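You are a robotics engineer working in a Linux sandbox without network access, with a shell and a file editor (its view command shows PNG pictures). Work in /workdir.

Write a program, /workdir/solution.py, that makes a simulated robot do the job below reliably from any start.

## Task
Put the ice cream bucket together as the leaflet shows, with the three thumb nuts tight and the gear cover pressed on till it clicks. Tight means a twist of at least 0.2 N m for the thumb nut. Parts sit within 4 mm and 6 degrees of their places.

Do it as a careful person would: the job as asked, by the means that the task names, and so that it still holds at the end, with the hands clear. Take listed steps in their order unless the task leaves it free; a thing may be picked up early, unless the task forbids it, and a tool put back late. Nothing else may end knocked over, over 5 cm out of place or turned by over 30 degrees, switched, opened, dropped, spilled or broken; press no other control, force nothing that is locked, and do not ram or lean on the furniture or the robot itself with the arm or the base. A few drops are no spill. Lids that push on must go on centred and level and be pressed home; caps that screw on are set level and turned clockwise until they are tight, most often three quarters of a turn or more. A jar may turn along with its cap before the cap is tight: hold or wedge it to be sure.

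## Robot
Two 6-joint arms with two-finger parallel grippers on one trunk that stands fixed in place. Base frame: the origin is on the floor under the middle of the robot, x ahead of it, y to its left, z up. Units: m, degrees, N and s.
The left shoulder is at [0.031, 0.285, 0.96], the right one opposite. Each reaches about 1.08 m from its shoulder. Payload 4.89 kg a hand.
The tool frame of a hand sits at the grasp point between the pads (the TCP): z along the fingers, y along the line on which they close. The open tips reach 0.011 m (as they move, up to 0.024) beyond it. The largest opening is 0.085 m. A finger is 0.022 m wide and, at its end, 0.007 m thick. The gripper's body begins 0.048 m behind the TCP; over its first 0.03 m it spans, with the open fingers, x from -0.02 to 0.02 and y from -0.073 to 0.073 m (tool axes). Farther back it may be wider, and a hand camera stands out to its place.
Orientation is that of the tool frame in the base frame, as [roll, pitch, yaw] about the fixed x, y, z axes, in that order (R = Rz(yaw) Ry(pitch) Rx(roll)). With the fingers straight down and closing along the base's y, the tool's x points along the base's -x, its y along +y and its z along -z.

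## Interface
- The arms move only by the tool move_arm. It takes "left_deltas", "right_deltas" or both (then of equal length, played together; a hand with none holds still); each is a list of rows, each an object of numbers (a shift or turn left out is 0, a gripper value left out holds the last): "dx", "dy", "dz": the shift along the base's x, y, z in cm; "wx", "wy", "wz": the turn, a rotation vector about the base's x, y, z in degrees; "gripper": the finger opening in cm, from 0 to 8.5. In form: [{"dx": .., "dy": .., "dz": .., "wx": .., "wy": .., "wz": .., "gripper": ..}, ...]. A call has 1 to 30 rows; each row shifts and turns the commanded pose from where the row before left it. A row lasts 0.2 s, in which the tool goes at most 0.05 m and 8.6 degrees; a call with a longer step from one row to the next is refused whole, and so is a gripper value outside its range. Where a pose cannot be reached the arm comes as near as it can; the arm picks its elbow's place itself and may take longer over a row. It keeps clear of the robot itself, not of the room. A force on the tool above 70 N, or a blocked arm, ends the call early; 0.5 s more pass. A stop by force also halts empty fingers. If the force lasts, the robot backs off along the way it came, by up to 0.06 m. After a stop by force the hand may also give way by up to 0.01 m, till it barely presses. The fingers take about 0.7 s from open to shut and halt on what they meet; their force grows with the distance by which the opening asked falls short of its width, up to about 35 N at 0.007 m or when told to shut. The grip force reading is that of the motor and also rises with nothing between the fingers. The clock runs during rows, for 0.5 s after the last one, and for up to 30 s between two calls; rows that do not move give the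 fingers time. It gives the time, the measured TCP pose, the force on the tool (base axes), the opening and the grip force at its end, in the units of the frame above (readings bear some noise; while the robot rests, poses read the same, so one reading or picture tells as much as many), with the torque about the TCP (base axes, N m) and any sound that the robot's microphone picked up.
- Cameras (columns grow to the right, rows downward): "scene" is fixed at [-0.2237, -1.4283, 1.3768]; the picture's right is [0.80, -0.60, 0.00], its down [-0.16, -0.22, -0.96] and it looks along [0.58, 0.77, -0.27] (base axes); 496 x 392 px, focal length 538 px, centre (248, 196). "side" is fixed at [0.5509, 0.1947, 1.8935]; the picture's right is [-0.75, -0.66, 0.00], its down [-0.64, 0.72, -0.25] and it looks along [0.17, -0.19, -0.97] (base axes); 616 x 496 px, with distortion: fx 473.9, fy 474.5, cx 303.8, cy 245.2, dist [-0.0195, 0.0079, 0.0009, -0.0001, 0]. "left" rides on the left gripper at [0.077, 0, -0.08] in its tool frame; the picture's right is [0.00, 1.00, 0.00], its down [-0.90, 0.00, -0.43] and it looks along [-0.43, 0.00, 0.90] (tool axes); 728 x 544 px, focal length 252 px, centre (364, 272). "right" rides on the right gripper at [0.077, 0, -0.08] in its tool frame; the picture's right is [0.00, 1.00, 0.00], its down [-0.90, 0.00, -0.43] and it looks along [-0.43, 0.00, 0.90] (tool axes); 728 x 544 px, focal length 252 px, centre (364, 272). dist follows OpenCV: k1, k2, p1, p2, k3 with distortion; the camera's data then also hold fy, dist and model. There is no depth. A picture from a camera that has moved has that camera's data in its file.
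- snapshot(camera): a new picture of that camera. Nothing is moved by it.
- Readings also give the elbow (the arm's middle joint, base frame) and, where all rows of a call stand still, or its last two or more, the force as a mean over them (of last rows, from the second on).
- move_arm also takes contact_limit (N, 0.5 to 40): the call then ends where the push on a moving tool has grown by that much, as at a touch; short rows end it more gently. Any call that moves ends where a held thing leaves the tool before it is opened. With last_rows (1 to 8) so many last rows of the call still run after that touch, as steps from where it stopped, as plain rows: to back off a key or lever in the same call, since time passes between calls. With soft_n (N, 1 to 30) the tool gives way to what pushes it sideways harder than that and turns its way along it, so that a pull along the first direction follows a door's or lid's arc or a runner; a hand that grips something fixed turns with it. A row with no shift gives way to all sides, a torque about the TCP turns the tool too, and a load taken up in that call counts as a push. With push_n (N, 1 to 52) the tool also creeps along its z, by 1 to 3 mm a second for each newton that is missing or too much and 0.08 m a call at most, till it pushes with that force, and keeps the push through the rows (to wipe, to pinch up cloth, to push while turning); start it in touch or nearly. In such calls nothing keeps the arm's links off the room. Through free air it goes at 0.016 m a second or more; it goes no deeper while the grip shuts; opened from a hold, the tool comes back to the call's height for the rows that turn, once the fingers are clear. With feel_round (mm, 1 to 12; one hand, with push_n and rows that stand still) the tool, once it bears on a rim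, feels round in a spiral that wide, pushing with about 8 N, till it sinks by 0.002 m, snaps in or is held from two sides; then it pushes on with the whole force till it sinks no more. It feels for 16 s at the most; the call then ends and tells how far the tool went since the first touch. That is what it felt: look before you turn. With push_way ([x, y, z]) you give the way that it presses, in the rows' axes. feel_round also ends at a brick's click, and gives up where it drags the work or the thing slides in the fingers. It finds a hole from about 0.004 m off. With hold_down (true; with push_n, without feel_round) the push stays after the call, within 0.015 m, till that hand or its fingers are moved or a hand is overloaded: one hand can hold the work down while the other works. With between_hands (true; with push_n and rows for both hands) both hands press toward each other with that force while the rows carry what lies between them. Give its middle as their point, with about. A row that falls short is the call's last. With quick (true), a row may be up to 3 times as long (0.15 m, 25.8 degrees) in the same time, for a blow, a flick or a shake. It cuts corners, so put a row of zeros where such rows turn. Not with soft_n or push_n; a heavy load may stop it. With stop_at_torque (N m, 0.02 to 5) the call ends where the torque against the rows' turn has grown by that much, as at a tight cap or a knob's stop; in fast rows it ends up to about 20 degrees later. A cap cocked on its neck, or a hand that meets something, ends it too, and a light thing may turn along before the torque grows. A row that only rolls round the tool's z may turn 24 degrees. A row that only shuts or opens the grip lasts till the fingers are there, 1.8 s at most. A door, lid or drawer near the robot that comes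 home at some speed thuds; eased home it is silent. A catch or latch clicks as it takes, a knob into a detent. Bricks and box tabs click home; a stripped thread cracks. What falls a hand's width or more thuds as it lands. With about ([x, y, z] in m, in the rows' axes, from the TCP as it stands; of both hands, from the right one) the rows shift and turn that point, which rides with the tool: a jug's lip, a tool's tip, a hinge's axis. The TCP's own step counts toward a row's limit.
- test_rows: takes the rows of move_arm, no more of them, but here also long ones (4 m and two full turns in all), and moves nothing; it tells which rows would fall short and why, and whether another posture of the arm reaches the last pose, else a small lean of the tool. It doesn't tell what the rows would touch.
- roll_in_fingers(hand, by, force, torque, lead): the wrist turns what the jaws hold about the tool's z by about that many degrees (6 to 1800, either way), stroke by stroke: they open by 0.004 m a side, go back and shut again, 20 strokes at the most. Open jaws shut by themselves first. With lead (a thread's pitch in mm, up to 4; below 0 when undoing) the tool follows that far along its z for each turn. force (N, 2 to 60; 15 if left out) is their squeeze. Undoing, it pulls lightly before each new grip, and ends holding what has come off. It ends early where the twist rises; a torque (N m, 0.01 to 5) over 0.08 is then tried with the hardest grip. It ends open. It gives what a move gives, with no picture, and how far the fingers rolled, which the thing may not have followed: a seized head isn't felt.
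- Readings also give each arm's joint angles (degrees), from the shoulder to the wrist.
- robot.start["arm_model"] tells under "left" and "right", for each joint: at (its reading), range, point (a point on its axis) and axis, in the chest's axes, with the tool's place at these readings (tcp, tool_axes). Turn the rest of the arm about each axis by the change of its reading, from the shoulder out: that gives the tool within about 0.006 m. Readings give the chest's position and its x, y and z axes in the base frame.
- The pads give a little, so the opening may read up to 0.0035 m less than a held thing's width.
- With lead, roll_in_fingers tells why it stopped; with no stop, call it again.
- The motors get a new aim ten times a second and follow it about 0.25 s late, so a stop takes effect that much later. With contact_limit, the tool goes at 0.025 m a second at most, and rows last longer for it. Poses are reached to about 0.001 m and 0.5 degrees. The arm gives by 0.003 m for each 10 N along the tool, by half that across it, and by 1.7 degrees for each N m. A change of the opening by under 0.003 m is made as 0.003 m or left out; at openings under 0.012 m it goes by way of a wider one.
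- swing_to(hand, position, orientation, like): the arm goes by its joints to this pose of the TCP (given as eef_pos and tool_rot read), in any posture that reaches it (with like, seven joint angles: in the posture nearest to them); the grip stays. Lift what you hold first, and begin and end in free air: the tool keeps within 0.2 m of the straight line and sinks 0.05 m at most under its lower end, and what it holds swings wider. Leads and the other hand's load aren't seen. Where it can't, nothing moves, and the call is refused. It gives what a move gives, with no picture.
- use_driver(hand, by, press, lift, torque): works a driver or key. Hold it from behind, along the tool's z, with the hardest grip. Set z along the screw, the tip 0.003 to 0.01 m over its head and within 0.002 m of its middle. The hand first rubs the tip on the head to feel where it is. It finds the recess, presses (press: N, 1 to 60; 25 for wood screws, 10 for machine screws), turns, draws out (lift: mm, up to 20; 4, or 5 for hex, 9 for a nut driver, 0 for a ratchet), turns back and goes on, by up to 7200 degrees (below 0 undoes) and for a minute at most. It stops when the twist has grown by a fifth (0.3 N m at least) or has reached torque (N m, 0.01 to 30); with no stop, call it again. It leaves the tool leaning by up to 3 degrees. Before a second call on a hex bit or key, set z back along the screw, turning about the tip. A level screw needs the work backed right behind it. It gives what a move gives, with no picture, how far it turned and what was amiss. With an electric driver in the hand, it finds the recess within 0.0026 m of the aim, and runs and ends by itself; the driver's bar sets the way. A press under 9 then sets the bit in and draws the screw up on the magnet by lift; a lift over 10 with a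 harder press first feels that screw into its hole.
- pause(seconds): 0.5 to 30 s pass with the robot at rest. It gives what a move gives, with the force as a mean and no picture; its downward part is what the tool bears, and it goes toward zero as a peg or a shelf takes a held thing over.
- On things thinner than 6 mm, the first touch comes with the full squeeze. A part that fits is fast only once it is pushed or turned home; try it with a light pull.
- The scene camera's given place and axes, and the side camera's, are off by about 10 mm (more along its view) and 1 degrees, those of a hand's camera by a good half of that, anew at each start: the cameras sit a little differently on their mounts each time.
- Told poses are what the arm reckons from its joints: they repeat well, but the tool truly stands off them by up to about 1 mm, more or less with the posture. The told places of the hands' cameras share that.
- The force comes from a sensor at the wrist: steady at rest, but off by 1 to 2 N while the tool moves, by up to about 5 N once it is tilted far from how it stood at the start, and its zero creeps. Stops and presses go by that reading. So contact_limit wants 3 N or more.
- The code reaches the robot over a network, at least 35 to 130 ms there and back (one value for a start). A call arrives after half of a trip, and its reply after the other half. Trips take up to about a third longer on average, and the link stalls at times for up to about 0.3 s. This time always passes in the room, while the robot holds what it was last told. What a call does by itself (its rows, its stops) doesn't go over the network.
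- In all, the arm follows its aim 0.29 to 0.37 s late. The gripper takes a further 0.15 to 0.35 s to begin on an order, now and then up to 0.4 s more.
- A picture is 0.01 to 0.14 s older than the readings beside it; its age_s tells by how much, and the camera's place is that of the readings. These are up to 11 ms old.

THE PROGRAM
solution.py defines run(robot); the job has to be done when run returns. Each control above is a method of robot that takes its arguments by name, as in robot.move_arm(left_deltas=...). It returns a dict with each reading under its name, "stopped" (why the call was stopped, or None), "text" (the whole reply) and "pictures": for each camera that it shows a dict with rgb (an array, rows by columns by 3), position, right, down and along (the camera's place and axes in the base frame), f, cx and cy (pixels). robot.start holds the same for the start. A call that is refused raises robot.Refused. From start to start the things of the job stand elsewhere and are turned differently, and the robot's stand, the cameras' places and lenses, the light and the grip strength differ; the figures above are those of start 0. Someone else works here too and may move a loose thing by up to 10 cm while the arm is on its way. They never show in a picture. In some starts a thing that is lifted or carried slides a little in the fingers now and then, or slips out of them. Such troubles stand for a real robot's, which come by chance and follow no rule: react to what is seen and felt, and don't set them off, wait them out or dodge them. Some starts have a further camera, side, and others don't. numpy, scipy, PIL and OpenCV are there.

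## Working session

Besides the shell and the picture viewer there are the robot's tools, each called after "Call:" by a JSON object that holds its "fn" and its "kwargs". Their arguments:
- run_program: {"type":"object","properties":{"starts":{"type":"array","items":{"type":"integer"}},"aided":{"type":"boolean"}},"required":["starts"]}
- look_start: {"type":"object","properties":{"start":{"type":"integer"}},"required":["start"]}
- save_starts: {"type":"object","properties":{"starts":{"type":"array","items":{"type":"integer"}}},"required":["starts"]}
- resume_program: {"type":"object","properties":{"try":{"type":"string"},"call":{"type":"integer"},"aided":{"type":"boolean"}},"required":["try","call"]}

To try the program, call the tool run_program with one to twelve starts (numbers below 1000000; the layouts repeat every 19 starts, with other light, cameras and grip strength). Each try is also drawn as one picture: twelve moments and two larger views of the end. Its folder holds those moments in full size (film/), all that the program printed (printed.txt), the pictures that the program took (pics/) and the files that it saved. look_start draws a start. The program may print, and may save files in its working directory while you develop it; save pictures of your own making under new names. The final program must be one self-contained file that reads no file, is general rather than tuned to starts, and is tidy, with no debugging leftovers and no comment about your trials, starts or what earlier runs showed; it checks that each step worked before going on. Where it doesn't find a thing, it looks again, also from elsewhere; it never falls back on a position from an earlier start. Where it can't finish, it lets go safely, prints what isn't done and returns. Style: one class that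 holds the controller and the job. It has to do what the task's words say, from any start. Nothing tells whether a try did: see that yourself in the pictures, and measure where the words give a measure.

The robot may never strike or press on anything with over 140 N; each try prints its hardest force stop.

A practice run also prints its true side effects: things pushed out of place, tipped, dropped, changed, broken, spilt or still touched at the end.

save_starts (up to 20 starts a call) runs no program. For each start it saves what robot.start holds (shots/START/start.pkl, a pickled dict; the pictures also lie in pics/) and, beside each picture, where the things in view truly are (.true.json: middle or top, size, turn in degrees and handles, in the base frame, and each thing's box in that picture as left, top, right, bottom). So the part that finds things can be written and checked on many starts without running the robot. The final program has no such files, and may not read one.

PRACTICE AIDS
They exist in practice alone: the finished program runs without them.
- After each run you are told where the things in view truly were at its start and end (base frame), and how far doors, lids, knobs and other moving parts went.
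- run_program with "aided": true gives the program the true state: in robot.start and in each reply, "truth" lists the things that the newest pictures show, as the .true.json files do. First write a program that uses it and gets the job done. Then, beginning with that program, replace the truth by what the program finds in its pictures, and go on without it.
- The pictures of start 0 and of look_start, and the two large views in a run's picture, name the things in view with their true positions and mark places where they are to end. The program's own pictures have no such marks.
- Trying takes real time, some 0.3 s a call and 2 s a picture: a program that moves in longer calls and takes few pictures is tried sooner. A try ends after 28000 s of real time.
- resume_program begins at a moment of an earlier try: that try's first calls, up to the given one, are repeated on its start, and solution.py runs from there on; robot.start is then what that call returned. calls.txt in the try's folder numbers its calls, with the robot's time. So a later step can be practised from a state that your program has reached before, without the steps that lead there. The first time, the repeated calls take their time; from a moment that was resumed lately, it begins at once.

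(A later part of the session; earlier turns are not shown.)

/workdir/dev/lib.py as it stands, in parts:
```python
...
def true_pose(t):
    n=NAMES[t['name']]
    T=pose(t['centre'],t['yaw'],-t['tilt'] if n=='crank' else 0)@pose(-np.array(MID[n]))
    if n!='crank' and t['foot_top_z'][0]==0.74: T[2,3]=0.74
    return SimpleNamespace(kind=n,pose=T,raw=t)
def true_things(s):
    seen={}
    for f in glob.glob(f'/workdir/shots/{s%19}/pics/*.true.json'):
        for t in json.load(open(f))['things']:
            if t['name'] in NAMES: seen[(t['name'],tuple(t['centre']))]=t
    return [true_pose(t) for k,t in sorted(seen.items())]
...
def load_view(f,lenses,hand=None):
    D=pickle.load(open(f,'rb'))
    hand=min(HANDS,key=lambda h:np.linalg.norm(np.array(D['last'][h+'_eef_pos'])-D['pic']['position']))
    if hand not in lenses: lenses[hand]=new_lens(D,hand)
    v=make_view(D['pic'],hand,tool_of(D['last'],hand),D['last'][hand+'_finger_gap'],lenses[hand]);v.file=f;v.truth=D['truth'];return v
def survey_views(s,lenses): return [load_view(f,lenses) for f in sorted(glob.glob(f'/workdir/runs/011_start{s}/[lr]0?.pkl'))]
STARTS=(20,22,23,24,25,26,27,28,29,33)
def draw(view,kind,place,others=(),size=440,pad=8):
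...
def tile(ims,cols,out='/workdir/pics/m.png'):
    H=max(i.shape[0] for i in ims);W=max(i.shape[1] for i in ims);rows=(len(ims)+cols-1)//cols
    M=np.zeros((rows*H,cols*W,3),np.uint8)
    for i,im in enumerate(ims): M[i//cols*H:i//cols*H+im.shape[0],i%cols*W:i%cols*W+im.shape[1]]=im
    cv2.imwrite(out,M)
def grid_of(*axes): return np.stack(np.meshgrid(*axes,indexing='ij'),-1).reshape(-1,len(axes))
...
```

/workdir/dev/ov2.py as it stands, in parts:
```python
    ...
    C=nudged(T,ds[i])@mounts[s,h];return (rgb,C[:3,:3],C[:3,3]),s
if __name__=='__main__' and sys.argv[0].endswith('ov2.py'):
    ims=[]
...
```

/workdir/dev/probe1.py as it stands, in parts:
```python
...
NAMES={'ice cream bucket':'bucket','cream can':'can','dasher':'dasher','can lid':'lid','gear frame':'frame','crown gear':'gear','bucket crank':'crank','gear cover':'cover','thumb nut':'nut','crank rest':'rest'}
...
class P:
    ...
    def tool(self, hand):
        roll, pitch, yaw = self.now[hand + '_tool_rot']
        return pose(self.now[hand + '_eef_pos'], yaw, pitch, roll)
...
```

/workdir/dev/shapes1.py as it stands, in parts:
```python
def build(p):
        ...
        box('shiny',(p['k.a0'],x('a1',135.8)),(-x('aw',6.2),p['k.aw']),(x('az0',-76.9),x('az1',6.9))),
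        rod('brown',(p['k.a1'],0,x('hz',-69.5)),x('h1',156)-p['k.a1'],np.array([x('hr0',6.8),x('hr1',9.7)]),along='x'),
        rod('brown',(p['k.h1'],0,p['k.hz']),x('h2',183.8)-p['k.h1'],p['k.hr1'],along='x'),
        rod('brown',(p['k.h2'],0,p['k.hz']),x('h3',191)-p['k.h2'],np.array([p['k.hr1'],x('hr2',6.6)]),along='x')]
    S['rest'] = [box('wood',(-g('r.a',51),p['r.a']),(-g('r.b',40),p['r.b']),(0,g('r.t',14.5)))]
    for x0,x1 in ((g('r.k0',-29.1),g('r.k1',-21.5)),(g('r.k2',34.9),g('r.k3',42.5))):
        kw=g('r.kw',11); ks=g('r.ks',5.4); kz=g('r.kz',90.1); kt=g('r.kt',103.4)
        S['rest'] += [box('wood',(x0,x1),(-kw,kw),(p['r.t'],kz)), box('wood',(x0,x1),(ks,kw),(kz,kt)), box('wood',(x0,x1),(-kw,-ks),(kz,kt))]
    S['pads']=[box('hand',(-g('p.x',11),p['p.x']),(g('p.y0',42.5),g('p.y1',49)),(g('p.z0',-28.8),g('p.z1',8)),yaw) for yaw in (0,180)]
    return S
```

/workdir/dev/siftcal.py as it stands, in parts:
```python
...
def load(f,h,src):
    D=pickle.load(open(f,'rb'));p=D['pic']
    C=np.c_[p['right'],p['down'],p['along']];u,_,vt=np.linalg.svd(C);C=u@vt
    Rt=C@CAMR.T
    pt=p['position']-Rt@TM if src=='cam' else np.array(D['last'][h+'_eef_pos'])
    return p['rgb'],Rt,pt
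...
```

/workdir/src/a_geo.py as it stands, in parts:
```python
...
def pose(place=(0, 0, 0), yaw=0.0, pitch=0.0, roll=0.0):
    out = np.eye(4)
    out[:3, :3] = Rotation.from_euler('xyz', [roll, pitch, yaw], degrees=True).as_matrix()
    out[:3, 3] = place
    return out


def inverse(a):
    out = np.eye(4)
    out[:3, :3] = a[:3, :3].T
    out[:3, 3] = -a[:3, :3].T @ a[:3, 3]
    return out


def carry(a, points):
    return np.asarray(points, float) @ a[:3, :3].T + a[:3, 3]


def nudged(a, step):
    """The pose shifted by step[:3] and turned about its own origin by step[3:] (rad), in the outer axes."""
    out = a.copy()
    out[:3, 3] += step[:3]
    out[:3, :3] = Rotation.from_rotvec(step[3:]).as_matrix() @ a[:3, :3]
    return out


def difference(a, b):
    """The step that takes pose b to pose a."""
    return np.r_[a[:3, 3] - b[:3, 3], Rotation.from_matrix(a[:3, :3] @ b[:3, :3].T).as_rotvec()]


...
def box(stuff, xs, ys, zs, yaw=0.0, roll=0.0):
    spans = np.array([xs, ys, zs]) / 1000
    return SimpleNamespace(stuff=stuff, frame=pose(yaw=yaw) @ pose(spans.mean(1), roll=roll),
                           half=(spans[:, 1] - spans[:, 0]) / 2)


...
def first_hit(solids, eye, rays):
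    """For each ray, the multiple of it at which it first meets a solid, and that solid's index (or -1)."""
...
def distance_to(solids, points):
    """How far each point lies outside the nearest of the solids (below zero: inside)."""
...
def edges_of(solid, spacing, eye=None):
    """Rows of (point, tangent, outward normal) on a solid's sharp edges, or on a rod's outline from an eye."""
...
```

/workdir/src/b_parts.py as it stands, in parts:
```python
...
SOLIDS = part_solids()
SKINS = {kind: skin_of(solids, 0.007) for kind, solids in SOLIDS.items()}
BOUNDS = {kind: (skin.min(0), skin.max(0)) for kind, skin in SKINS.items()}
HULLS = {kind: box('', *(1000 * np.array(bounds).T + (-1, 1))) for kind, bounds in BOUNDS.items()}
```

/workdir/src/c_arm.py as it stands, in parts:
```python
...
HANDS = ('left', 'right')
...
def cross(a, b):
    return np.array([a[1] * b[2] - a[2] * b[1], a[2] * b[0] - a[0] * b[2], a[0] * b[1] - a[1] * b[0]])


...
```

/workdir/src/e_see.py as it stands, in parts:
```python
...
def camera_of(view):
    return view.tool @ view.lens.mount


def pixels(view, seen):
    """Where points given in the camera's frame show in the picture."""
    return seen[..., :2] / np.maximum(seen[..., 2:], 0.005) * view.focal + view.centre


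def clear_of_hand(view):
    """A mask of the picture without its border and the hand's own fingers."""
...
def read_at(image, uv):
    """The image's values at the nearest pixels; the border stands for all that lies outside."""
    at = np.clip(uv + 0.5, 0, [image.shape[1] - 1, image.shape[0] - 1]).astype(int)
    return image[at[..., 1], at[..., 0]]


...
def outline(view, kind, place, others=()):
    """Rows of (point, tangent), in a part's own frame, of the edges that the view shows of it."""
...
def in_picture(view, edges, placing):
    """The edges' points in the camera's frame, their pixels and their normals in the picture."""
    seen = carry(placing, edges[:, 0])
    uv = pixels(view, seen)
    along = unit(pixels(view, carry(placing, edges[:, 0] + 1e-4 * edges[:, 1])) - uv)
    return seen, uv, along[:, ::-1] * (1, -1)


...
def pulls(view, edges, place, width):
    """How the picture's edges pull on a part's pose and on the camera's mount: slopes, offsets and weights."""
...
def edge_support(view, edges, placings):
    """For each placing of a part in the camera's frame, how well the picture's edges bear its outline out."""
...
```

View /workdir/pics/m.png

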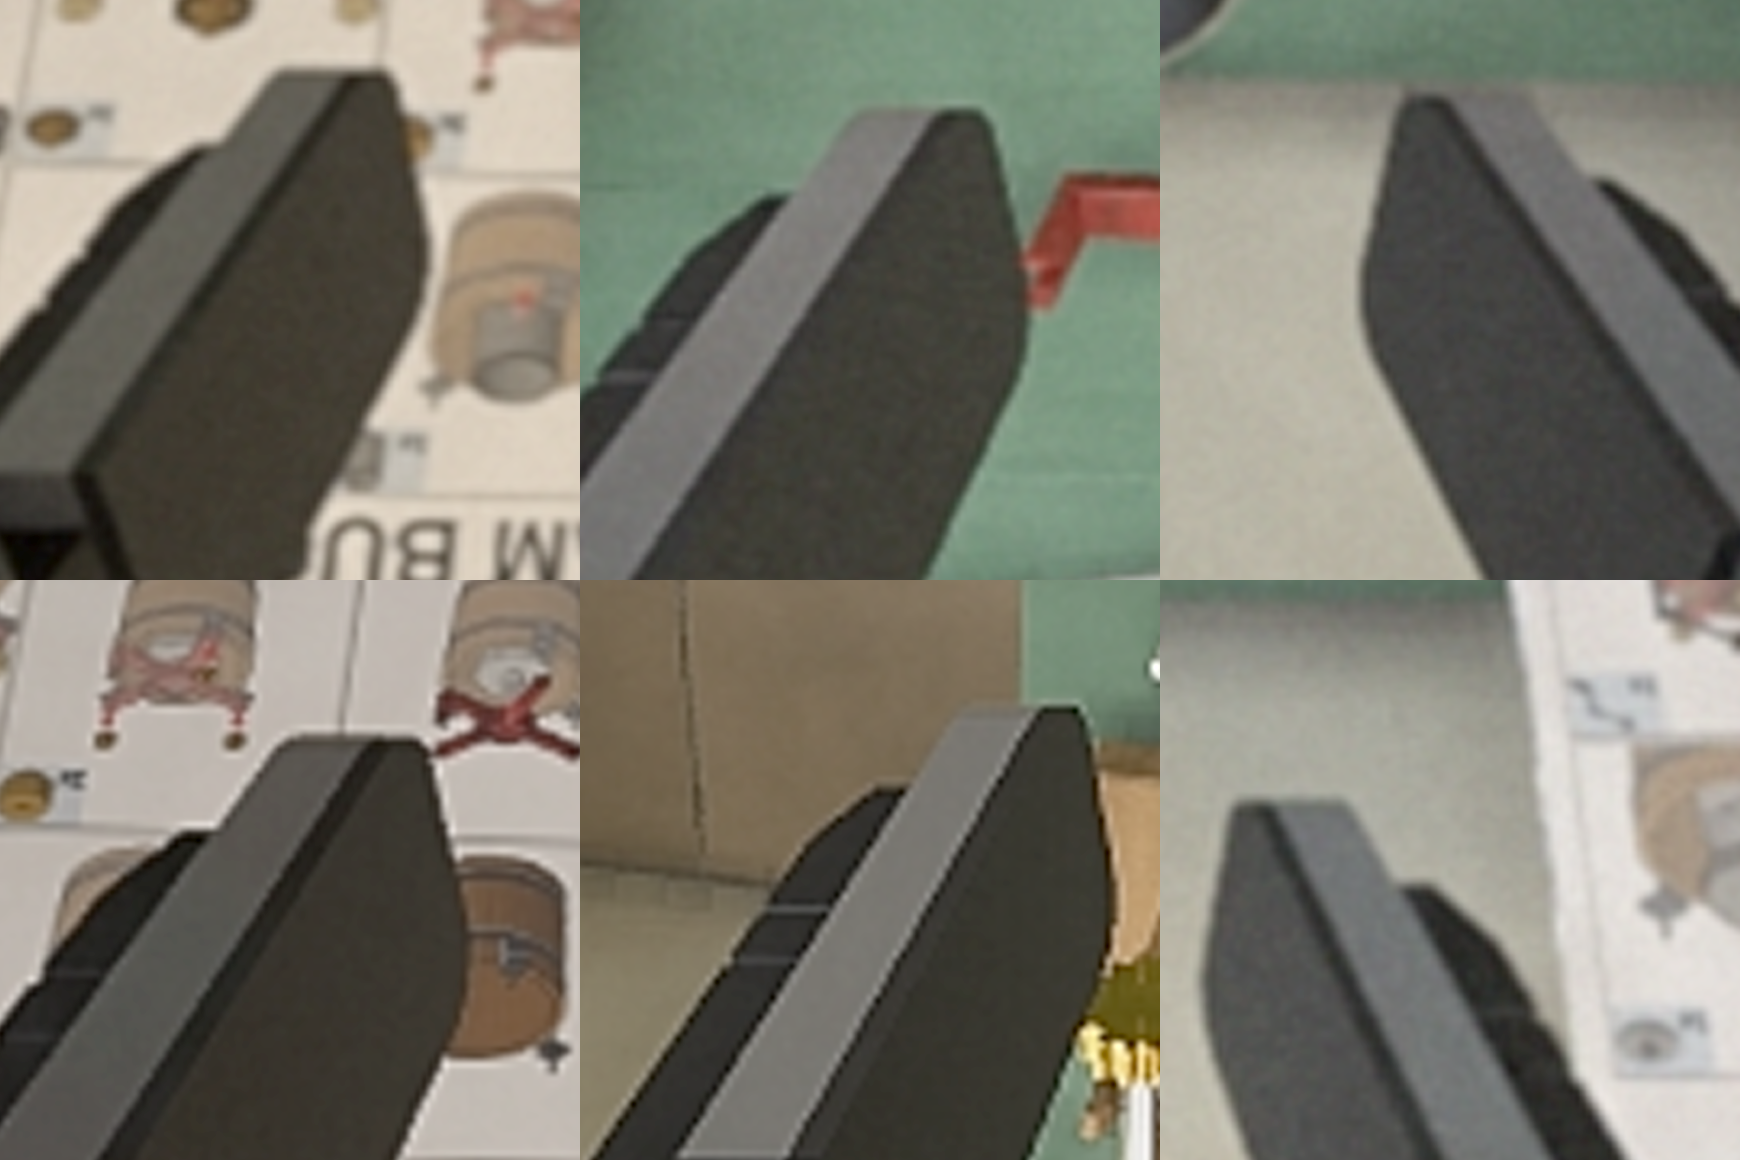

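```bash
cd /workdir; python - <<'EOF'
s=open('dev/shapes1.py').read()
i=s.index("    S['pads']")
s=s[:i]+"""    S['pads']=[box('hand',(-g('p.xf',11),g('p.xn',11)),sorted((side*g('p.y0',43),side*g('p.y1',49))),(g('p.z0',-28.8),g('p.z1',7.5))) for side in (1,-1)]
    return S
"""
open('dev/shapes1.py','w').write(s)
EOF
cat > dev/ba1.py <<'EOF'
exec(open('/workdir/dev/lib.py').read());exec(open('/workdir/dev/shapes1.py').read())
PRE={'bucket':'b','can':'c','lid':'l','frame':'f','nut':'n','gear':'g','cover':'v','dasher':'d','crank':'k','rest':'r','pads':'p'}
def raw_edges(sol,sp,eye): return np.concatenate([edges_of(s,sp) for s in sol]+[edges_of(s,sp,eye) for s in sol])
def mix(v):
    image = cv2.GaussianBlur(v.rgb.astype(np.float32) @ MIX.T, (0, 0), 0.6);v.image=image*np.float32(110 / np.percentile(image[::4, ::4, 0], 65))
def BA(views,p,free,ws,freecam=True):
    for w in ws:
        S=build(p);SOLIDS.update(S);idx={};n=0;owner={}
        def alloc(k,m,o=None):
            nonlocal n
            if k not in idx: idx[k]=np.arange(n,n+m);n+=m;owner[k]=o
            return idx[k]
        pert={}
        for k in free: alloc(k,1);q=dict(p);q[k]+=1e-3;pert[k]=build(q)
        blocks=[];stat={}
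        for v in views:
            mix(v);v.tool=nudged(v.tool0,v.d);C=camera_of(v)
            for t in v.use+([SimpleNamespace(kind='pads',pose=v.tool)] if v.gap>0.0845 else []):
                kind=t.kind;T=v.tool@t.held if hasattr(t,'held') else t.pose;sol=S[kind];eye=carry(inverse(T),C[:3,3])
                dist=np.linalg.norm(eye-np.mean(BOUNDS[kind],0))
                if dist>0.5 or carry(inverse(C),T[:3,3])[2]<0.03: continue
                sp=0.0015 if dist<0.13 else 0.003 if dist<0.28 else 0.005
                E=raw_edges(sol,sp,eye);pl=inverse(C)@T;seen=carry(pl,E[:,0])
                ok=seen[:,2]>0.02
                if kind!='pads': ok&=read_at(clear_of_hand(v),pixels(v,seen))>0
                ii=np.nonzero(ok)[0]
                if len(ii)<6: continue
                out=E[:,0]+0.0004*E[:,2]
                ii=ii[distance_to(sol,out[ii])>0.00012];ii=ii[first_hit(sol,eye,out[ii]-eye)[0]>1]
                for o in v.all if kind!='pads' else ():
                    if o is t or o.kind==kind!='nut' or not len(ii): continue
                    I=inverse(o.pose);e2=carry(I,C[:3,3]);rays=carry(I@T,out[ii])-e2
                    if (first_hit([HULLS[o.kind]],e2,rays)[0]<1).any(): ii=ii[first_hit(S[o.kind],e2,rays)[0]>0.995]
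                if len(ii)<6: continue
                P=pulls(v,E[ii],T,w);_,uv,nn=in_picture(v,E[ii],pl)
                cols=list(alloc(('m',id(v.lens)),6,v.lens));J=[P.on_mount/1e3]
                if hasattr(t,'held'):
                    cols+=list(alloc(('h',id(t)),6,t));J.append(np.c_[P.on_part[:,:3]@v.tool[:3,:3],P.on_part[:,3:]@v.tool[:3,:3]]/1e3)
                elif kind!='pads':
                    cols+=list(alloc(('o',id(t)),6,t));J.append(P.on_part/1e3)
                    cols+=list(alloc(('v',id(v)),6,v));J.append(-np.c_[P.on_part[:,:3],P.on_part[:,3:]+np.cross(T[:3,3]-v.tool[:3,3],P.on_part[:,:3])]/1e3)
                for k in free:
                    if k[0]==PRE[kind]:
                        E2=raw_edges(pert[k][kind],sp,eye)
                        if E2.shape==E.shape: cols+=list(idx[k]);J.append((((pixels(v,carry(pl,E2[ii,0]))-uv)*nn).sum(1)*1e3)[:,None])
                J=np.hstack(J);JW=J*P.weights[:,None];blocks.append((np.array(cols),JW.T@J,JW.T@P.offsets))
                stat.setdefault(kind,[]).extend(abs(P.offsets[P.weights>0.02]))
            v.image=None
        A=np.zeros((n,n));b=np.zeros(n)
        for c,a_,b_ in blocks: A[np.ix_(c,c)]+=a_;b[c]+=b_
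        for k,c in idx.items():
            o=owner[k]
            if isinstance(k,str): A[c,c]+=3
            elif k[0]=='o':
                pw=np.array([o.w,o.w,1e8,1e8,1e8,1e-3 if o.kind in('bucket','frame','dasher','crank','rest') else 1e8])
                if o.kind=='crank': pw=np.array([o.w,o.w,o.w,.01,.01,.01])
                A[c,c]+=pw;b[c]-=pw*difference(o.pose,o.pose0)*1e3
            elif k[0]=='h':
                pw=np.array([.1,.1,.1,.003,.003,.003]);A[c,c]+=pw;b[c]-=pw*difference(o.held,o.held0)*1e3
            elif k[0]=='v':
                pw=np.array([8,8,8,2,2,2.])*(1 if freecam else 1e6);A[c,c]+=pw;b[c]-=pw*o.d*1e3
            else: A[c,c]+=0.05
        x=np.linalg.solve(A,b)
        for k,c in idx.items():
            o=owner[k]
            if isinstance(k,str): p[k]+=x[c[0]]
            elif k[0]=='m': o.mount=nudged(o.mount,x[c]/1e3)
            elif k[0]=='o': o.pose=nudged(o.pose,x[c]/1e3)
            elif k[0]=='h': o.held=nudged(o.held,x[c]/1e3)
            else: o.d=o.d+x[c]/1e3
        print(w,{k:round(float(np.median(v)),2) for k,v in stat.items()},flush=True)
def showp(p):
    last=''
    for k,v in p.items():
        if k[0]!=last: print();last=k[0]
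        print(f'{k[2:] if last==k[0] and 0 else k}={v:.1f}',end=' ')
    print()
def find_pads(views):
    lens=views[0].lens;E=outline(views[0],'pads',views[0].tool)
    for span,step in ((0.027,0.0015),(0.002,0.0005)):
        shifts=grid_of(*[np.arange(-span,span+1e-6,step)]*3)
        P=np.tile(inverse(lens.mount),(len(shifts),1,1));P[:,:3,3]-=shifts@lens.mount[:3,:3]
        sc=np.concatenate([sum(edge_support(v,E,P[i:i+8000]) for v in views[:3])/3 for i in range(0,len(P),8000)])
        lens.mount=pose(shifts[sc.argmax()])@lens.mount
    return sc.max()
if __name__=='__main__' and sys.argv[0].endswith('ba1.py'):
    p={};SOLIDS.update(build(p));V=[];L={}
    for s in STARTS:
        lenses=L[s]={};vs=survey_views(s,lenses);th=true_things(s)
        for t in th: t.pose0=t.pose.copy();t.w=2
        for h in HANDS: find_pads([v for v in vs if v.hand==h])
        for v in vs: v.use=v.all=th;v.start=s;v.ridges=v.image=None;v.tool0=v.tool;v.d=np.zeros(6)
        print(s,[difference(lenses[h].mount,lenses[h].told)[:3]*1e3 for h in HANDS]);V+=vs
    BA(V,p,[],[8,8,6,4,3],False)
    BA(V,p,[k for k in p if k[0]=='p'],[3,3,2,2],False)
    for s in STARTS: print(s,[difference(L[s][h].mount,L[s][h].told)*np.repeat([1e3,57.3],3) for h in HANDS])
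    showp({k:v for k,v in p.items() if k[0]=='p'});pickle.dump((p,V,L),open('/tmp/ba1.pkl','wb'))
EOF
time python dev/ba1.py
```

```text
20 [array([-1. ,  8.5, -6.5]), array([1., 2., 2.])]
22 [array([-5. , -0.5,  3. ]), array([ 6.5, -5. , 11.5])]
23 [array([-3.5, -1.5,  5. ]), array([-1.5, -4.5, -3. ])]
24 [array([-8. , -4. , 11.5]), array([ 6.5,  2.5, -9.5])]
25 [array([ 1. ,  3.5, -5.5]), array([ 0., -4., -2.])]
26 [array([-0.5, -2. , -6.5]), array([4.5, 6.5, 1. ])]
27 [array([ 5.5, -0.5, -8.5]), array([  0. ,   4.5, -10.5])]
28 [array([ 1.5,  0. , -8. ]), array([  5.,   4., -11.])]
29 [array([ 2.5,  0.5, -3. ]), array([ 2.5,  0.5, -3. ])]
33 [array([-2.5, -1.5, -6.5]), array([  4. ,  -1. , -13.5])]
8 {'gear': 1.35, 'pads': 1.04, 'frame': 1.34, 'nut': 1.31, 'bucket': 1.4, 'cover': 1.34, 'crank': 1.35, 'rest': 1.2, 'dasher': 1.27, 'lid': 1.44, 'can': 1.4}
8 {'gear': 0.97, 'pads': 1.02, 'frame': 0.98, 'nut': 0.85, 'bucket': 1.11, 'cover': 0.75, 'crank': 0.95, 'rest': 0.79, 'dasher': 1.02, 'lid': 0.83, 'can': 1.03}
6 {'gear': 0.64, 'pads': 1.09, 'frame': 0.7, 'nut': 0.58, 'bucket': 0.88, 'cover': 0.53, 'crank': 0.6, 'rest': 0.52, 'dasher': 0.76, 'lid': 0.59, 'can': 0.71}
4 {'gear': 0.48, 'pads': 1.06, 'frame': 0.58, 'nut': 0.52, 'bucket': 0.71, 'cover': 0.48, 'crank': 0.45, 'rest': 0.43, 'dasher': 0.61, 'lid': 0.5, 'can': 0.56}
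3 {'gear': 0.42, 'pads': 0.97, 'frame': 0.52, 'nut': 0.49, 'bucket': 0.6, 'cover': 0.46, 'crank': 0.4, 'rest': 0.39, 'dasher': 0.54, 'lid': 0.46, 'can': 0.5}
3 {'gear': 0.4, 'pads': 0.97, 'frame': 0.49, 'nut': 0.48, 'bucket': 0.58, 'cover': 0.44, 'crank': 0.39, 'rest': 0.37, 'dasher': 0.52, 'lid': 0.44, 'can': 0.48}
3 {'gear': 0.32, 'pads': 0.49, 'frame': 0.38, 'nut': 0.43, 'bucket': 0.45, 'cover': 0.32, 'crank': 0.37, 'rest': 0.3, 'dasher': 0.43, 'lid': 0.32, 'can': 0.39}
2 {'gear': 0.28, 'pads': 0.25, 'frame': 0.29, 'nut': 0.39, 'bucket': 0.38, 'cover': 0.25, 'crank': 0.32, 'rest': 0.25, 'dasher': 0.34, 'lid': 0.24, 'can': 0.33}
2 {'gear': 0.26, 'pads': 0.2, 'frame': 0.27, 'nut': 0.39, 'bucket': 0.37, 'cover': 0.23, 'crank': 0.32, 'rest': 0.24, 'dasher': 0.32, 'lid': 0.21, 'can': 0.31}
20 [array([-0.7 ,  7.57, -3.09, -0.04, -0.12, -0.33]), array([ 0.87,  0.9 ,  4.1 , -0.39,  0.36, -0.28])]
22 [array([-4.29, -0.38,  6.36,  0.03, -0.5 ,  0.18]), array([ 6.12, -4.7 , 13.88, -0.03,  0.51,  0.08])]
23 [array([-3.19, -2.43,  7.87,  0.11,  0.06, -0.44]), array([-1.39, -4.74, -0.36,  0.07,  0.13, -0.27])]
24 [array([-7.97, -2.89, 13.93,  0.72, -0.02,  0.28]), array([ 5.87,  2.59, -6.91,  0.11,  0.25, -0.04])]
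25 [array([ 1.55,  2.28, -2.16, -0.32, -0.6 , -0.33]), array([-0.45, -4.79,  0.52, -0.36,  0.37, -0.23])]
26 [array([-0.45, -1.87, -3.94, -0.54,  0.12,  0.47]), array([ 4.56,  5.53,  3.8 , -0.38, -0.09, -0.11])]
27 [array([ 5.83,  1.04, -4.9 ,  0.28, -0.39,  0.64]), array([ 0.08,  3.7 , -7.75, -0.42, -0.06,  0.06])]
28 [array([ 1.88,  0.26, -4.61,  0.35, -0.22, -0.1 ]), array([ 4.91,  3.7 , -7.95, -0.19, -0.04,  0.11])]
29 [array([ 2.54,  0.24, -0.96, -0.23,  0.12, -0.03]), array([ 2.57,  0.92, -0.67, -0.28,  0.12,  0.45])]
33 [array([-2.45, -0.97, -3.68, -0.11,  0.15,  0.39]), array([  4.21,  -0.57, -11.  ,   0.5 ,   0.14,  -0.09])]

p.xf=8.9 p.xn=12.9 p.y0=41.7 p.y1=47.9 p.z0=-27.8 p.z1=8.7 
real	1m12.216s
user	1m11.070s
sys	0m0.827s
```

```bash
cd /workdir; cat > dev/ba2.py <<'EOF'
exec(open('/workdir/dev/ba1.py').read())
p,V,L=pickle.load(open('/tmp/ba1.pkl','rb'))
TH={v.start:v.all for v in V}
for s in STARTS:
    th=TH[s]
    for kind in ('can','dasher','lid','crank','cover','frame','gear','nut'):
        f=f'/workdir/runs/011_start{s}/{kind}_a.pkl'
        if not os.path.exists(f): continue
        v=load_view(f,L[s]);v.image=None;v.tool0=v.tool;v.d=np.zeros(6);v.start=s;v.all=th
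        now=[true_pose(t) for t in v.truth if t['name'] in NAMES]
        v.use=[t for t in th if any(o.kind==t.kind and np.linalg.norm(o.pose[:3,3]-t.pose0[:3,3])<1e-4 and o.raw['yaw']==t.raw['yaw'] for o in now) and t.kind in (kind,'bucket','rest')]
        V.append(v)
print(len(V))
free=list(p)
BA(V,p,[k for k in p if k[0]=='p'],[3,2],True)
BA(V,p,free,[3,3,2.5,2,2,1.5,1.5,1.5],True)
showp(p);pickle.dump((p,V,L),open('/tmp/ba2.pkl','wb'))
D=np.array([v.d for v in V]);print(D.std(0)*np.repeat([1e3,57.3],3))
for s in STARTS[:4]: print(s,[difference(L[s][h].mount,L[s][h].told)*np.repeat([1e3,57.3],3) for h in HANDS])
for k in PRE:
    d=np.array([difference(t.pose,t.pose0)*np.repeat([1e3,57.3],3) for s in STARTS for t in TH[s] if t.kind==k])
    if len(d): print(k,d.mean(0),d.std(0))
EOF
time python dev/ba2.py
```

```text
220
3 {'gear': 0.28, 'pads': 0.2, 'frame': 0.3, 'nut': 0.41, 'bucket': 0.4, 'cover': 0.26, 'crank': 0.37, 'rest': 0.32, 'dasher': 0.35, 'lid': 0.25, 'can': 0.33}
2 {'gear': 0.2, 'pads': 0.16, 'frame': 0.2, 'nut': 0.38, 'bucket': 0.33, 'cover': 0.18, 'crank': 0.32, 'rest': 0.24, 'dasher': 0.29, 'lid': 0.16, 'can': 0.21}
3 {'gear': 0.2, 'pads': 0.14, 'frame': 0.2, 'nut': 0.39, 'bucket': 0.34, 'cover': 0.18, 'crank': 0.33, 'rest': 0.25, 'dasher': 0.31, 'lid': 0.14, 'can': 0.21}
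3 {'gear': 0.19, 'pads': 0.13, 'frame': 0.18, 'nut': 0.26, 'bucket': 0.3, 'cover': 0.17, 'crank': 0.33, 'rest': 0.21, 'dasher': 0.27, 'lid': 0.13, 'can': 0.2}
2.5 {'gear': 0.18, 'pads': 0.12, 'frame': 0.18, 'nut': 0.24, 'bucket': 0.28, 'cover': 0.16, 'crank': 0.32, 'rest': 0.2, 'dasher': 0.24, 'lid': 0.12, 'can': 0.19}
2 {'gear': 0.18, 'pads': 0.12, 'frame': 0.17, 'nut': 0.23, 'bucket': 0.26, 'cover': 0.16, 'crank': 0.31, 'rest': 0.19, 'dasher': 0.23, 'lid': 0.12, 'can': 0.19}
2 {'gear': 0.18, 'pads': 0.11, 'frame': 0.17, 'nut': 0.22, 'bucket': 0.26, 'cover': 0.15, 'crank': 0.3, 'rest': 0.19, 'dasher': 0.22, 'lid': 0.12, 'can': 0.19}
1.5 {'gear': 0.17, 'pads': 0.1, 'frame': 0.16, 'nut': 0.21, 'bucket': 0.24, 'cover': 0.15, 'crank': 0.28, 'rest': 0.18, 'dasher': 0.21, 'lid': 0.11, 'can': 0.18}
1.5 {'gear': 0.17, 'pads': 0.1, 'frame': 0.16, 'nut': 0.21, 'bucket': 0.24, 'cover': 0.15, 'crank': 0.27, 'rest': 0.18, 'dasher': 0.2, 'lid': 0.11, 'can': 0.18}
1.5 {'gear': 0.17, 'pads': 0.1, 'frame': 0.16, 'nut': 0.21, 'bucket': 0.23, 'cover': 0.15, 'crank': 0.27, 'rest': 0.18, 'dasher': 0.2, 'lid': 0.11, 'can': 0.18}

b.H=139.5 b.r0=88.1 b.r1=100.0 b.i0=76.5 b.i1=88.7 b.stud_r=113.1 b.seat_z=28.7 b.seat_i=52.0 b.h0=16.3 b.h1=29.3 b.h2=98.0 b.h3=111.3 b.hoop=0.0 b.lug_w=12.8 b.lug0=98.7 b.lug1=124.7 b.lugz0=145.4 b.lugz=150.7 b.top=174.0 b.stud=2.5 
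c.H=114.3 c.r=48.1 c.i=45.2 c.floor=3.0 
l.h=12.1 l.r=52.4 l.bore=5.6 l.H=28.2 l.hub=14.9 
f.t=10.0 f.te=11.1 f.w=9.7 f.th=11.0 f.hub=37.1 f.bore=5.8 f.ringz=17.2 f.ring_o=31.6 f.ring_i=27.4 f.end=114.0 f.w2=10.6 f.R=113.0 f.eye=12.0 f.hole=3.6 f.k0=42.1 f.k1=49.9 f.k2=106.3 f.kw=10.9 f.ks=5.4 f.kz=30.7 f.kt=44.4 
n.z=4.8 n.H=16.2 n.r=13.5 n.bore=2.7 n.boss=9.1 
g.h=6.6 g.r=26.1 g.bore=4.9 g.H=21.1 g.hub=10.5 
v.h=44.3 v.r=35.7 v.H=63.4 v.knob=9.0 
d.H=160.1 d.r=4.9 d.top=164.3 d.tip=3.0 d.R=43.7 d.t=2.1 d.z0=-0.1 d.z1=11.4 d.z2=87.5 d.z3=99.3 d.s0=34.1 d.st=1.7 d.p0=24.2 d.pt=2.2 d.pR=43.8 d.ph=5.7 d.p1=47.1 d.p2=65.7 
k.p0=14.1 k.p1=25.2 k.pr=13.4 k.a0=130.7 k.r=3.7 k.c0=100.5 k.cw=4.2 k.cr=7.3 k.c1=115.5 k.a1=135.7 k.aw=6.3 k.az0=-77.6 k.az1=6.8 k.hz=-70.1 k.h1=155.6 k.hr0=6.7 k.hr1=9.7 k.h2=184.0 k.h3=190.9 k.hr2=6.5 
r.a=50.8 r.b=39.7 r.t=14.5 r.k0=-29.0 r.k1=-21.2 r.k2=35.0 r.k3=42.8 r.kw=10.9 r.ks=5.0 r.kz=90.1 r.kt=103.2 
p.xf=10.3 p.xn=11.4 p.y0=42.5 p.y1=49.0 p.z0=-26.0 p.z1=11.1 
[0.16 0.16 0.19 0.02 0.01 0.01]
20 [array([-0.54,  7.6 , -2.85, -0.02, -0.14, -0.37]), array([ 1.02,  0.92,  4.76, -0.39,  0.32, -0.29])]
22 [array([-4.23, -0.39,  6.98, -0.01, -0.52,  0.18]), array([ 6.38, -4.78, 14.37, -0.06,  0.48,  0.1 ])]
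23 [array([-3.09, -2.49,  8.9 ,  0.12,  0.04, -0.46]), array([-1.32, -4.84,  0.08,  0.01,  0.13, -0.24])]
24 [array([-8.  , -3.02, 14.99,  0.7 , -0.03,  0.24]), array([ 6.19,  2.6 , -6.02,  0.09,  0.17, -0.04])]
bucket [-0.17  0.24 -0.   -0.   -0.    0.11] [0.78 0.53 0.   0.   0.   0.33]
can [ 0.02 -0.02  0.    0.   -0.    0.  ] [0.36 0.34 0.   0.   0.   0.  ]
lid [-0.01 -0.09 -0.    0.    0.    0.  ] [0.45 0.38 0.   0.   0.   0.  ]
frame [-0.03 -0.26  0.   -0.   -0.    0.1 ] [0.54 0.55 0.   0.   0.   0.25]
nut [ 0.11 -0.05 -0.    0.    0.    0.  ] [0.36 0.33 0.   0.   0.   0.  ]
gear [ 0.04 -0.18 -0.    0.    0.    0.  ] [0.3  0.41 0.   0.   0.   0.  ]
cover [ 0.06 -0.13  0.   -0.    0.    0.  ] [0.54 0.44 0.   0.   0.   0.  ]
dasher [-0.06 -0.09 -0.   -0.    0.    0.05] [0.22 0.35 0.   0.   0.   0.33]
crank [ 0.07 -0.11  0.24 -0.    0.04 -0.03] [0.7  0.32 0.27 0.13 0.21 0.26]
rest [ 0.02 -0.04  0.   -0.    0.    0.07] [0.22 0.36 0.   0.   0.   0.16]
real	5m54.580s
user	5m48.432s
sys	0m4.268s
```

```bash
cd /workdir; cat > /tmp/o.py <<'EOF'
exec(open('/workdir/dev/ba1.py').read())
p,V,L=pickle.load(open('/tmp/ba2.pkl','rb'));SOLIDS.update(build(p));ims=[]
def show(name,kind,size=580):
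    v=[v for v in V if v.file.endswith(name+'.pkl')][0];mix(v)
    t=min([t for t in v.all if t.kind==kind],key=lambda t:np.linalg.norm(t.pose[:3,3]-v.tool[:3,3]))
    ims.append(draw(v,kind,t.pose,[o for o in v.all if o is not t],size))
show('20/r04','bucket');show('22/dasher_a','dasher');show('20/crank_a','crank');show('24/cover_a','cover');show('25/nut_a','nut');show('27/crank_a','crank')
tile(ims,3)
EOF
python /tmp/o.py
```

```text
(no output)
```

View /workdir/pics/m.png

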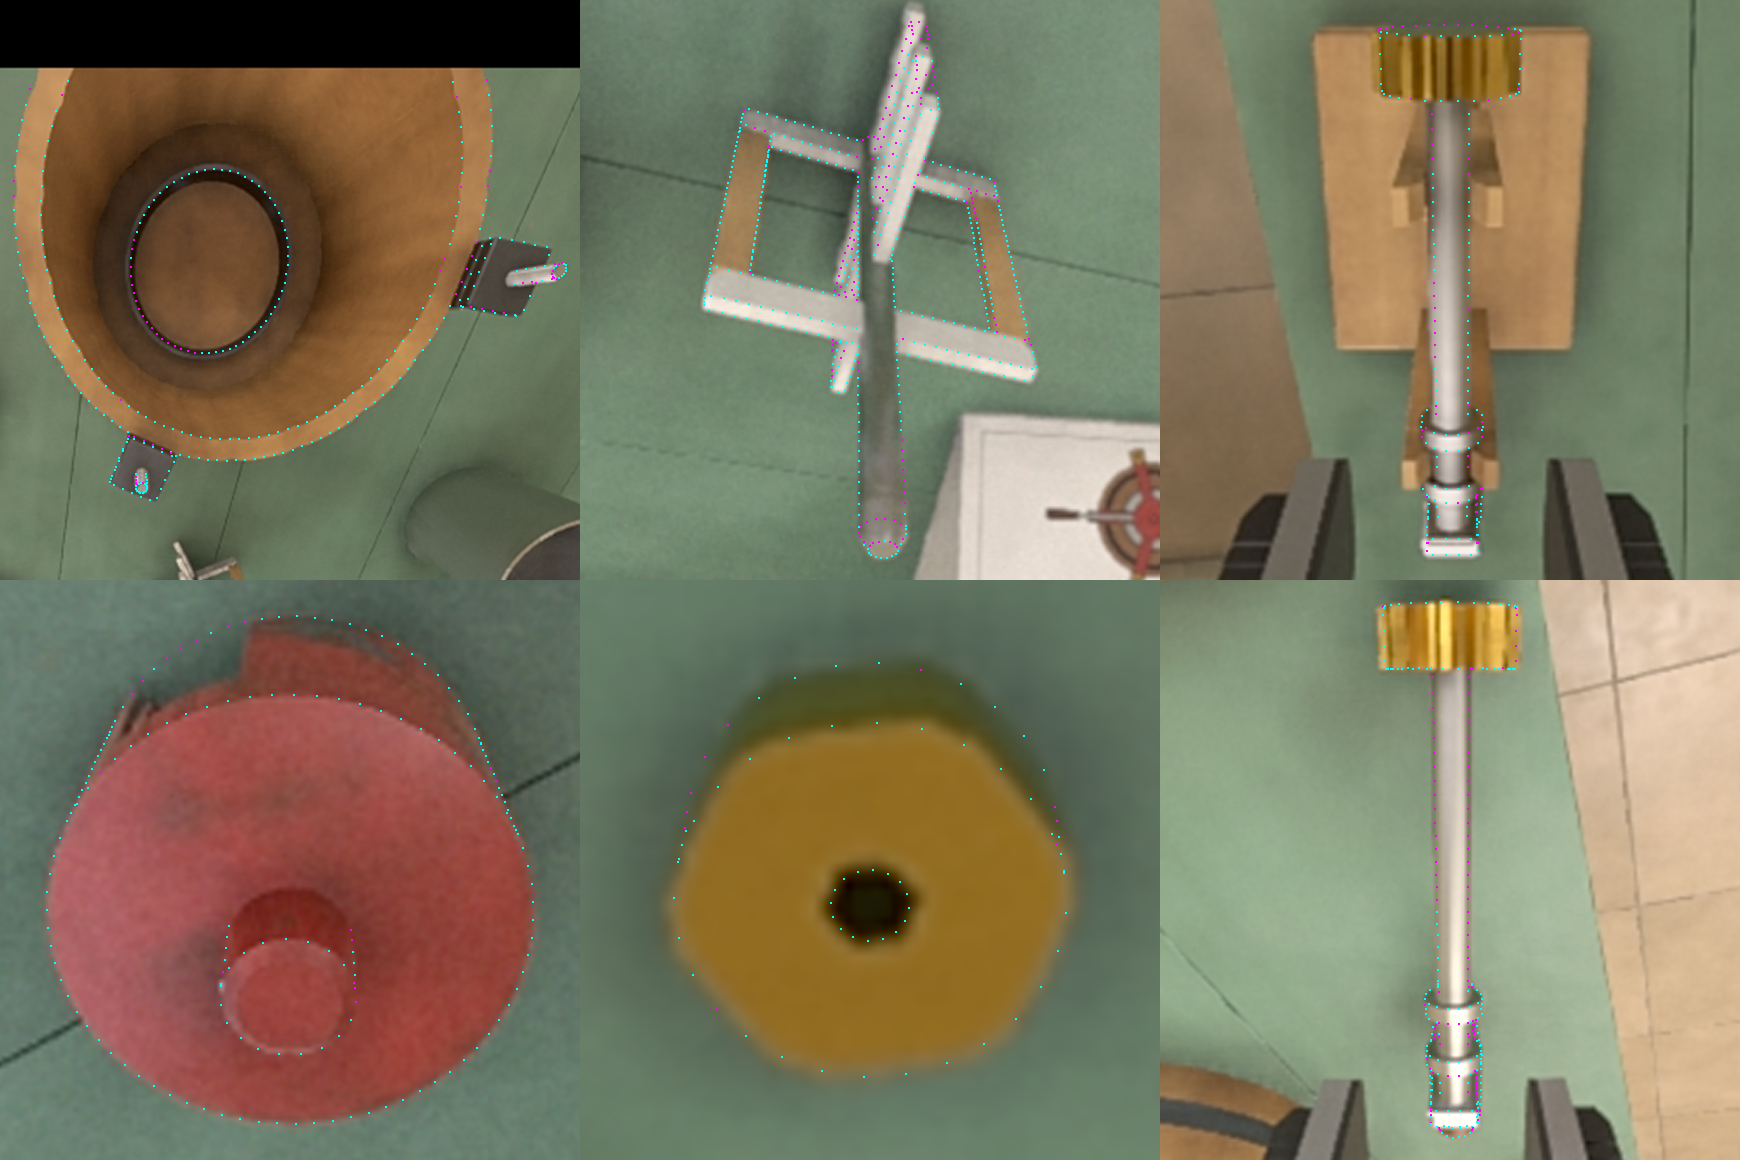

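```bash
cd /workdir; cat > /tmp/o.py <<'EOF'
exec(open('/workdir/dev/ba1.py').read())
p,V,L=pickle.load(open('/tmp/ba2.pkl','rb'));SOLIDS.update(build(p));ims=[]
def best(kind,score,n):
    O=[]
    for v in V:
        for t in v.use:
            if t.kind==kind:
                C=camera_of(v);e=carry(inverse(t.pose),C[:3,3]);uv=pixels(v,carry(inverse(C)@t.pose,SKINS[kind]))
                if read_at(clear_of_hand(v),uv).mean()>0.97 and carry(inverse(C),t.pose[:3,3])[2]>0.05: O.append((score(e),v,t))
    O.sort(key=lambda o:o[0])
    for _,v,t in O[:n]: mix(v);ims.append(draw(v,kind,t.pose,[],440))
best('dasher',lambda e:np.linalg.norm(e)-0.8*abs(e[1]),4)
best('dasher',lambda e:np.linalg.norm(e)-0.8*abs(e[0]),4)
best('cover',lambda e:np.linalg.norm(e)-1.0*e[0],4)
tile(ims,4)
EOF
python /tmp/o.py
```

```text
(no output)
```

View /workdir/pics/m.png

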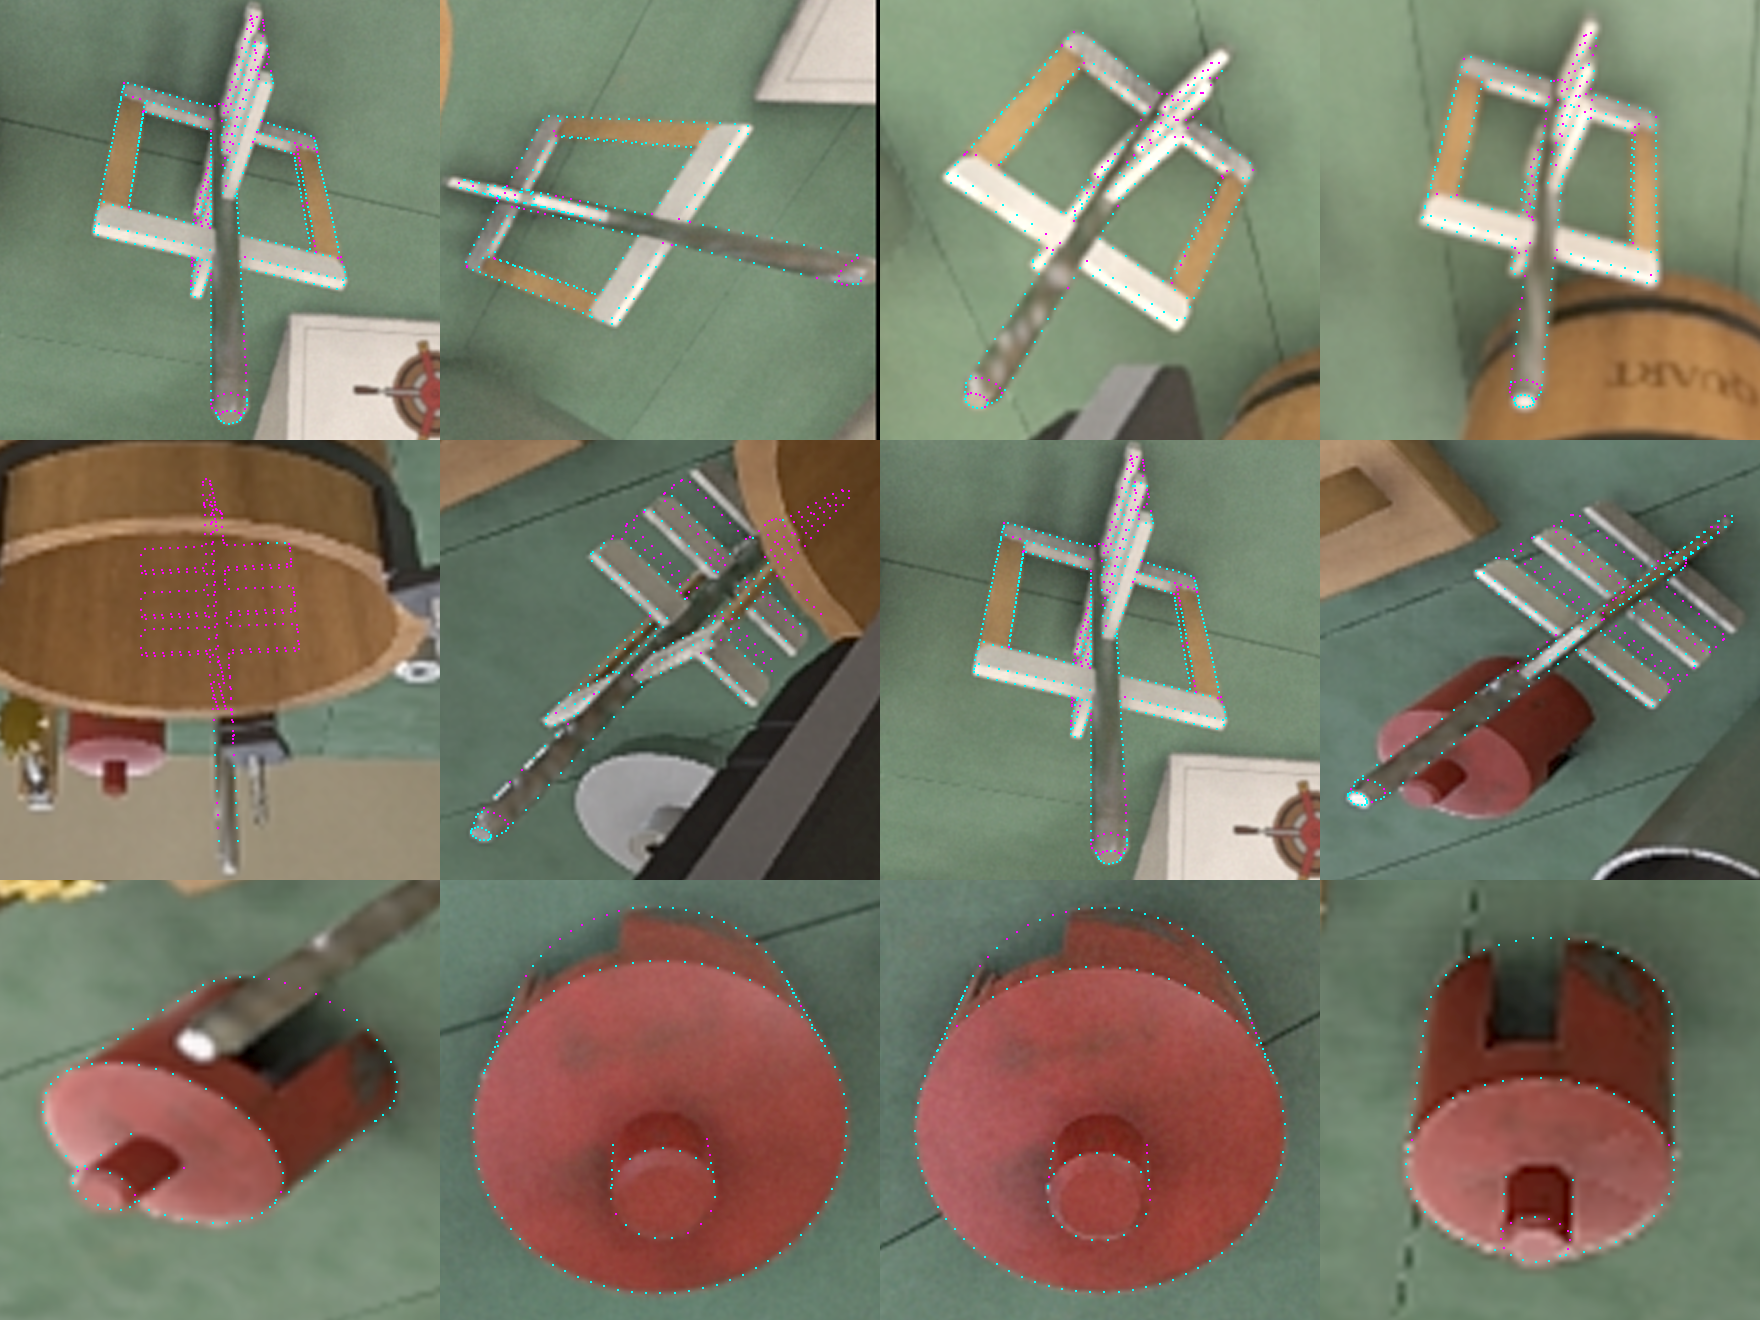

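```bash
cd /workdir; cat > /tmp/o.py <<'EOF'
exec(open('/workdir/dev/ba1.py').read())
p,V,L=pickle.load(open('/tmp/ba2.pkl','rb'))
V0=V
for v in V: v.use=[t for t in v.use if t.kind=='dasher'];v.tool0=nudged(v.tool0,v.d);v.d=v.d*0
V=[v for v in V if v.use and np.linalg.norm(v.use[0].pose[:3,3]-v.tool[:3,3])<0.42]
p.update({'d.p0':6,'d.p1':40,'d.p2':72})
BA(V,p,['d.p0','d.p1','d.p2'],[5,4,3,3],False)
BA(V,p,[k for k in p if k[0]=='d'],[3,2,2,1.5,1.5],False)
showp({k:v for k,v in p.items() if k[0]=='d'})
SOLIDS.update(build(p));ims=[]
def best(kind,score,n):
    O=[]
    for v in V:
        for t in v.use:
            if t.kind==kind:
                C=camera_of(v);e=carry(inverse(t.pose),C[:3,3]);uv=pixels(v,carry(inverse(C)@t.pose,SKINS[kind]))
                if read_at(clear_of_hand(v),uv).mean()>0.97 and carry(inverse(C),t.pose[:3,3])[2]>0.05: O.append((score(e),v,t))
    O.sort(key=lambda o:o[0])
    for _,v,t in O[1:n+1]: mix(v);ims.append(draw(v,kind,t.pose,[],400))
best('dasher',lambda e:np.linalg.norm(e)-0.8*abs(e[0]),4)
tile(ims,4)
EOF
python /tmp/o.py
```

```text
5 {'dasher': 0.35, 'pads': 0.17}
4 {'dasher': 0.33, 'pads': 0.14}
3 {'dasher': 0.29, 'pads': 0.11}
3 {'dasher': 0.27, 'pads': 0.11}
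3 {'dasher': 0.26, 'pads': 0.11}
2 {'dasher': 0.23, 'pads': 0.11}
2 {'dasher': 0.21, 'pads': 0.11}
1.5 {'dasher': 0.19, 'pads': 0.1}
1.5 {'dasher': 0.18, 'pads': 0.1}

d.H=160.1 d.r=4.9 d.top=164.4 d.tip=3.0 d.R=43.7 d.t=2.1 d.z0=-0.1 d.z1=11.4 d.z2=87.5 d.z3=99.4 d.s0=34.1 d.st=1.7 d.p0=5.5 d.pt=2.1 d.pR=43.8 d.ph=5.8 d.p1=35.5 d.p2=65.6 
```

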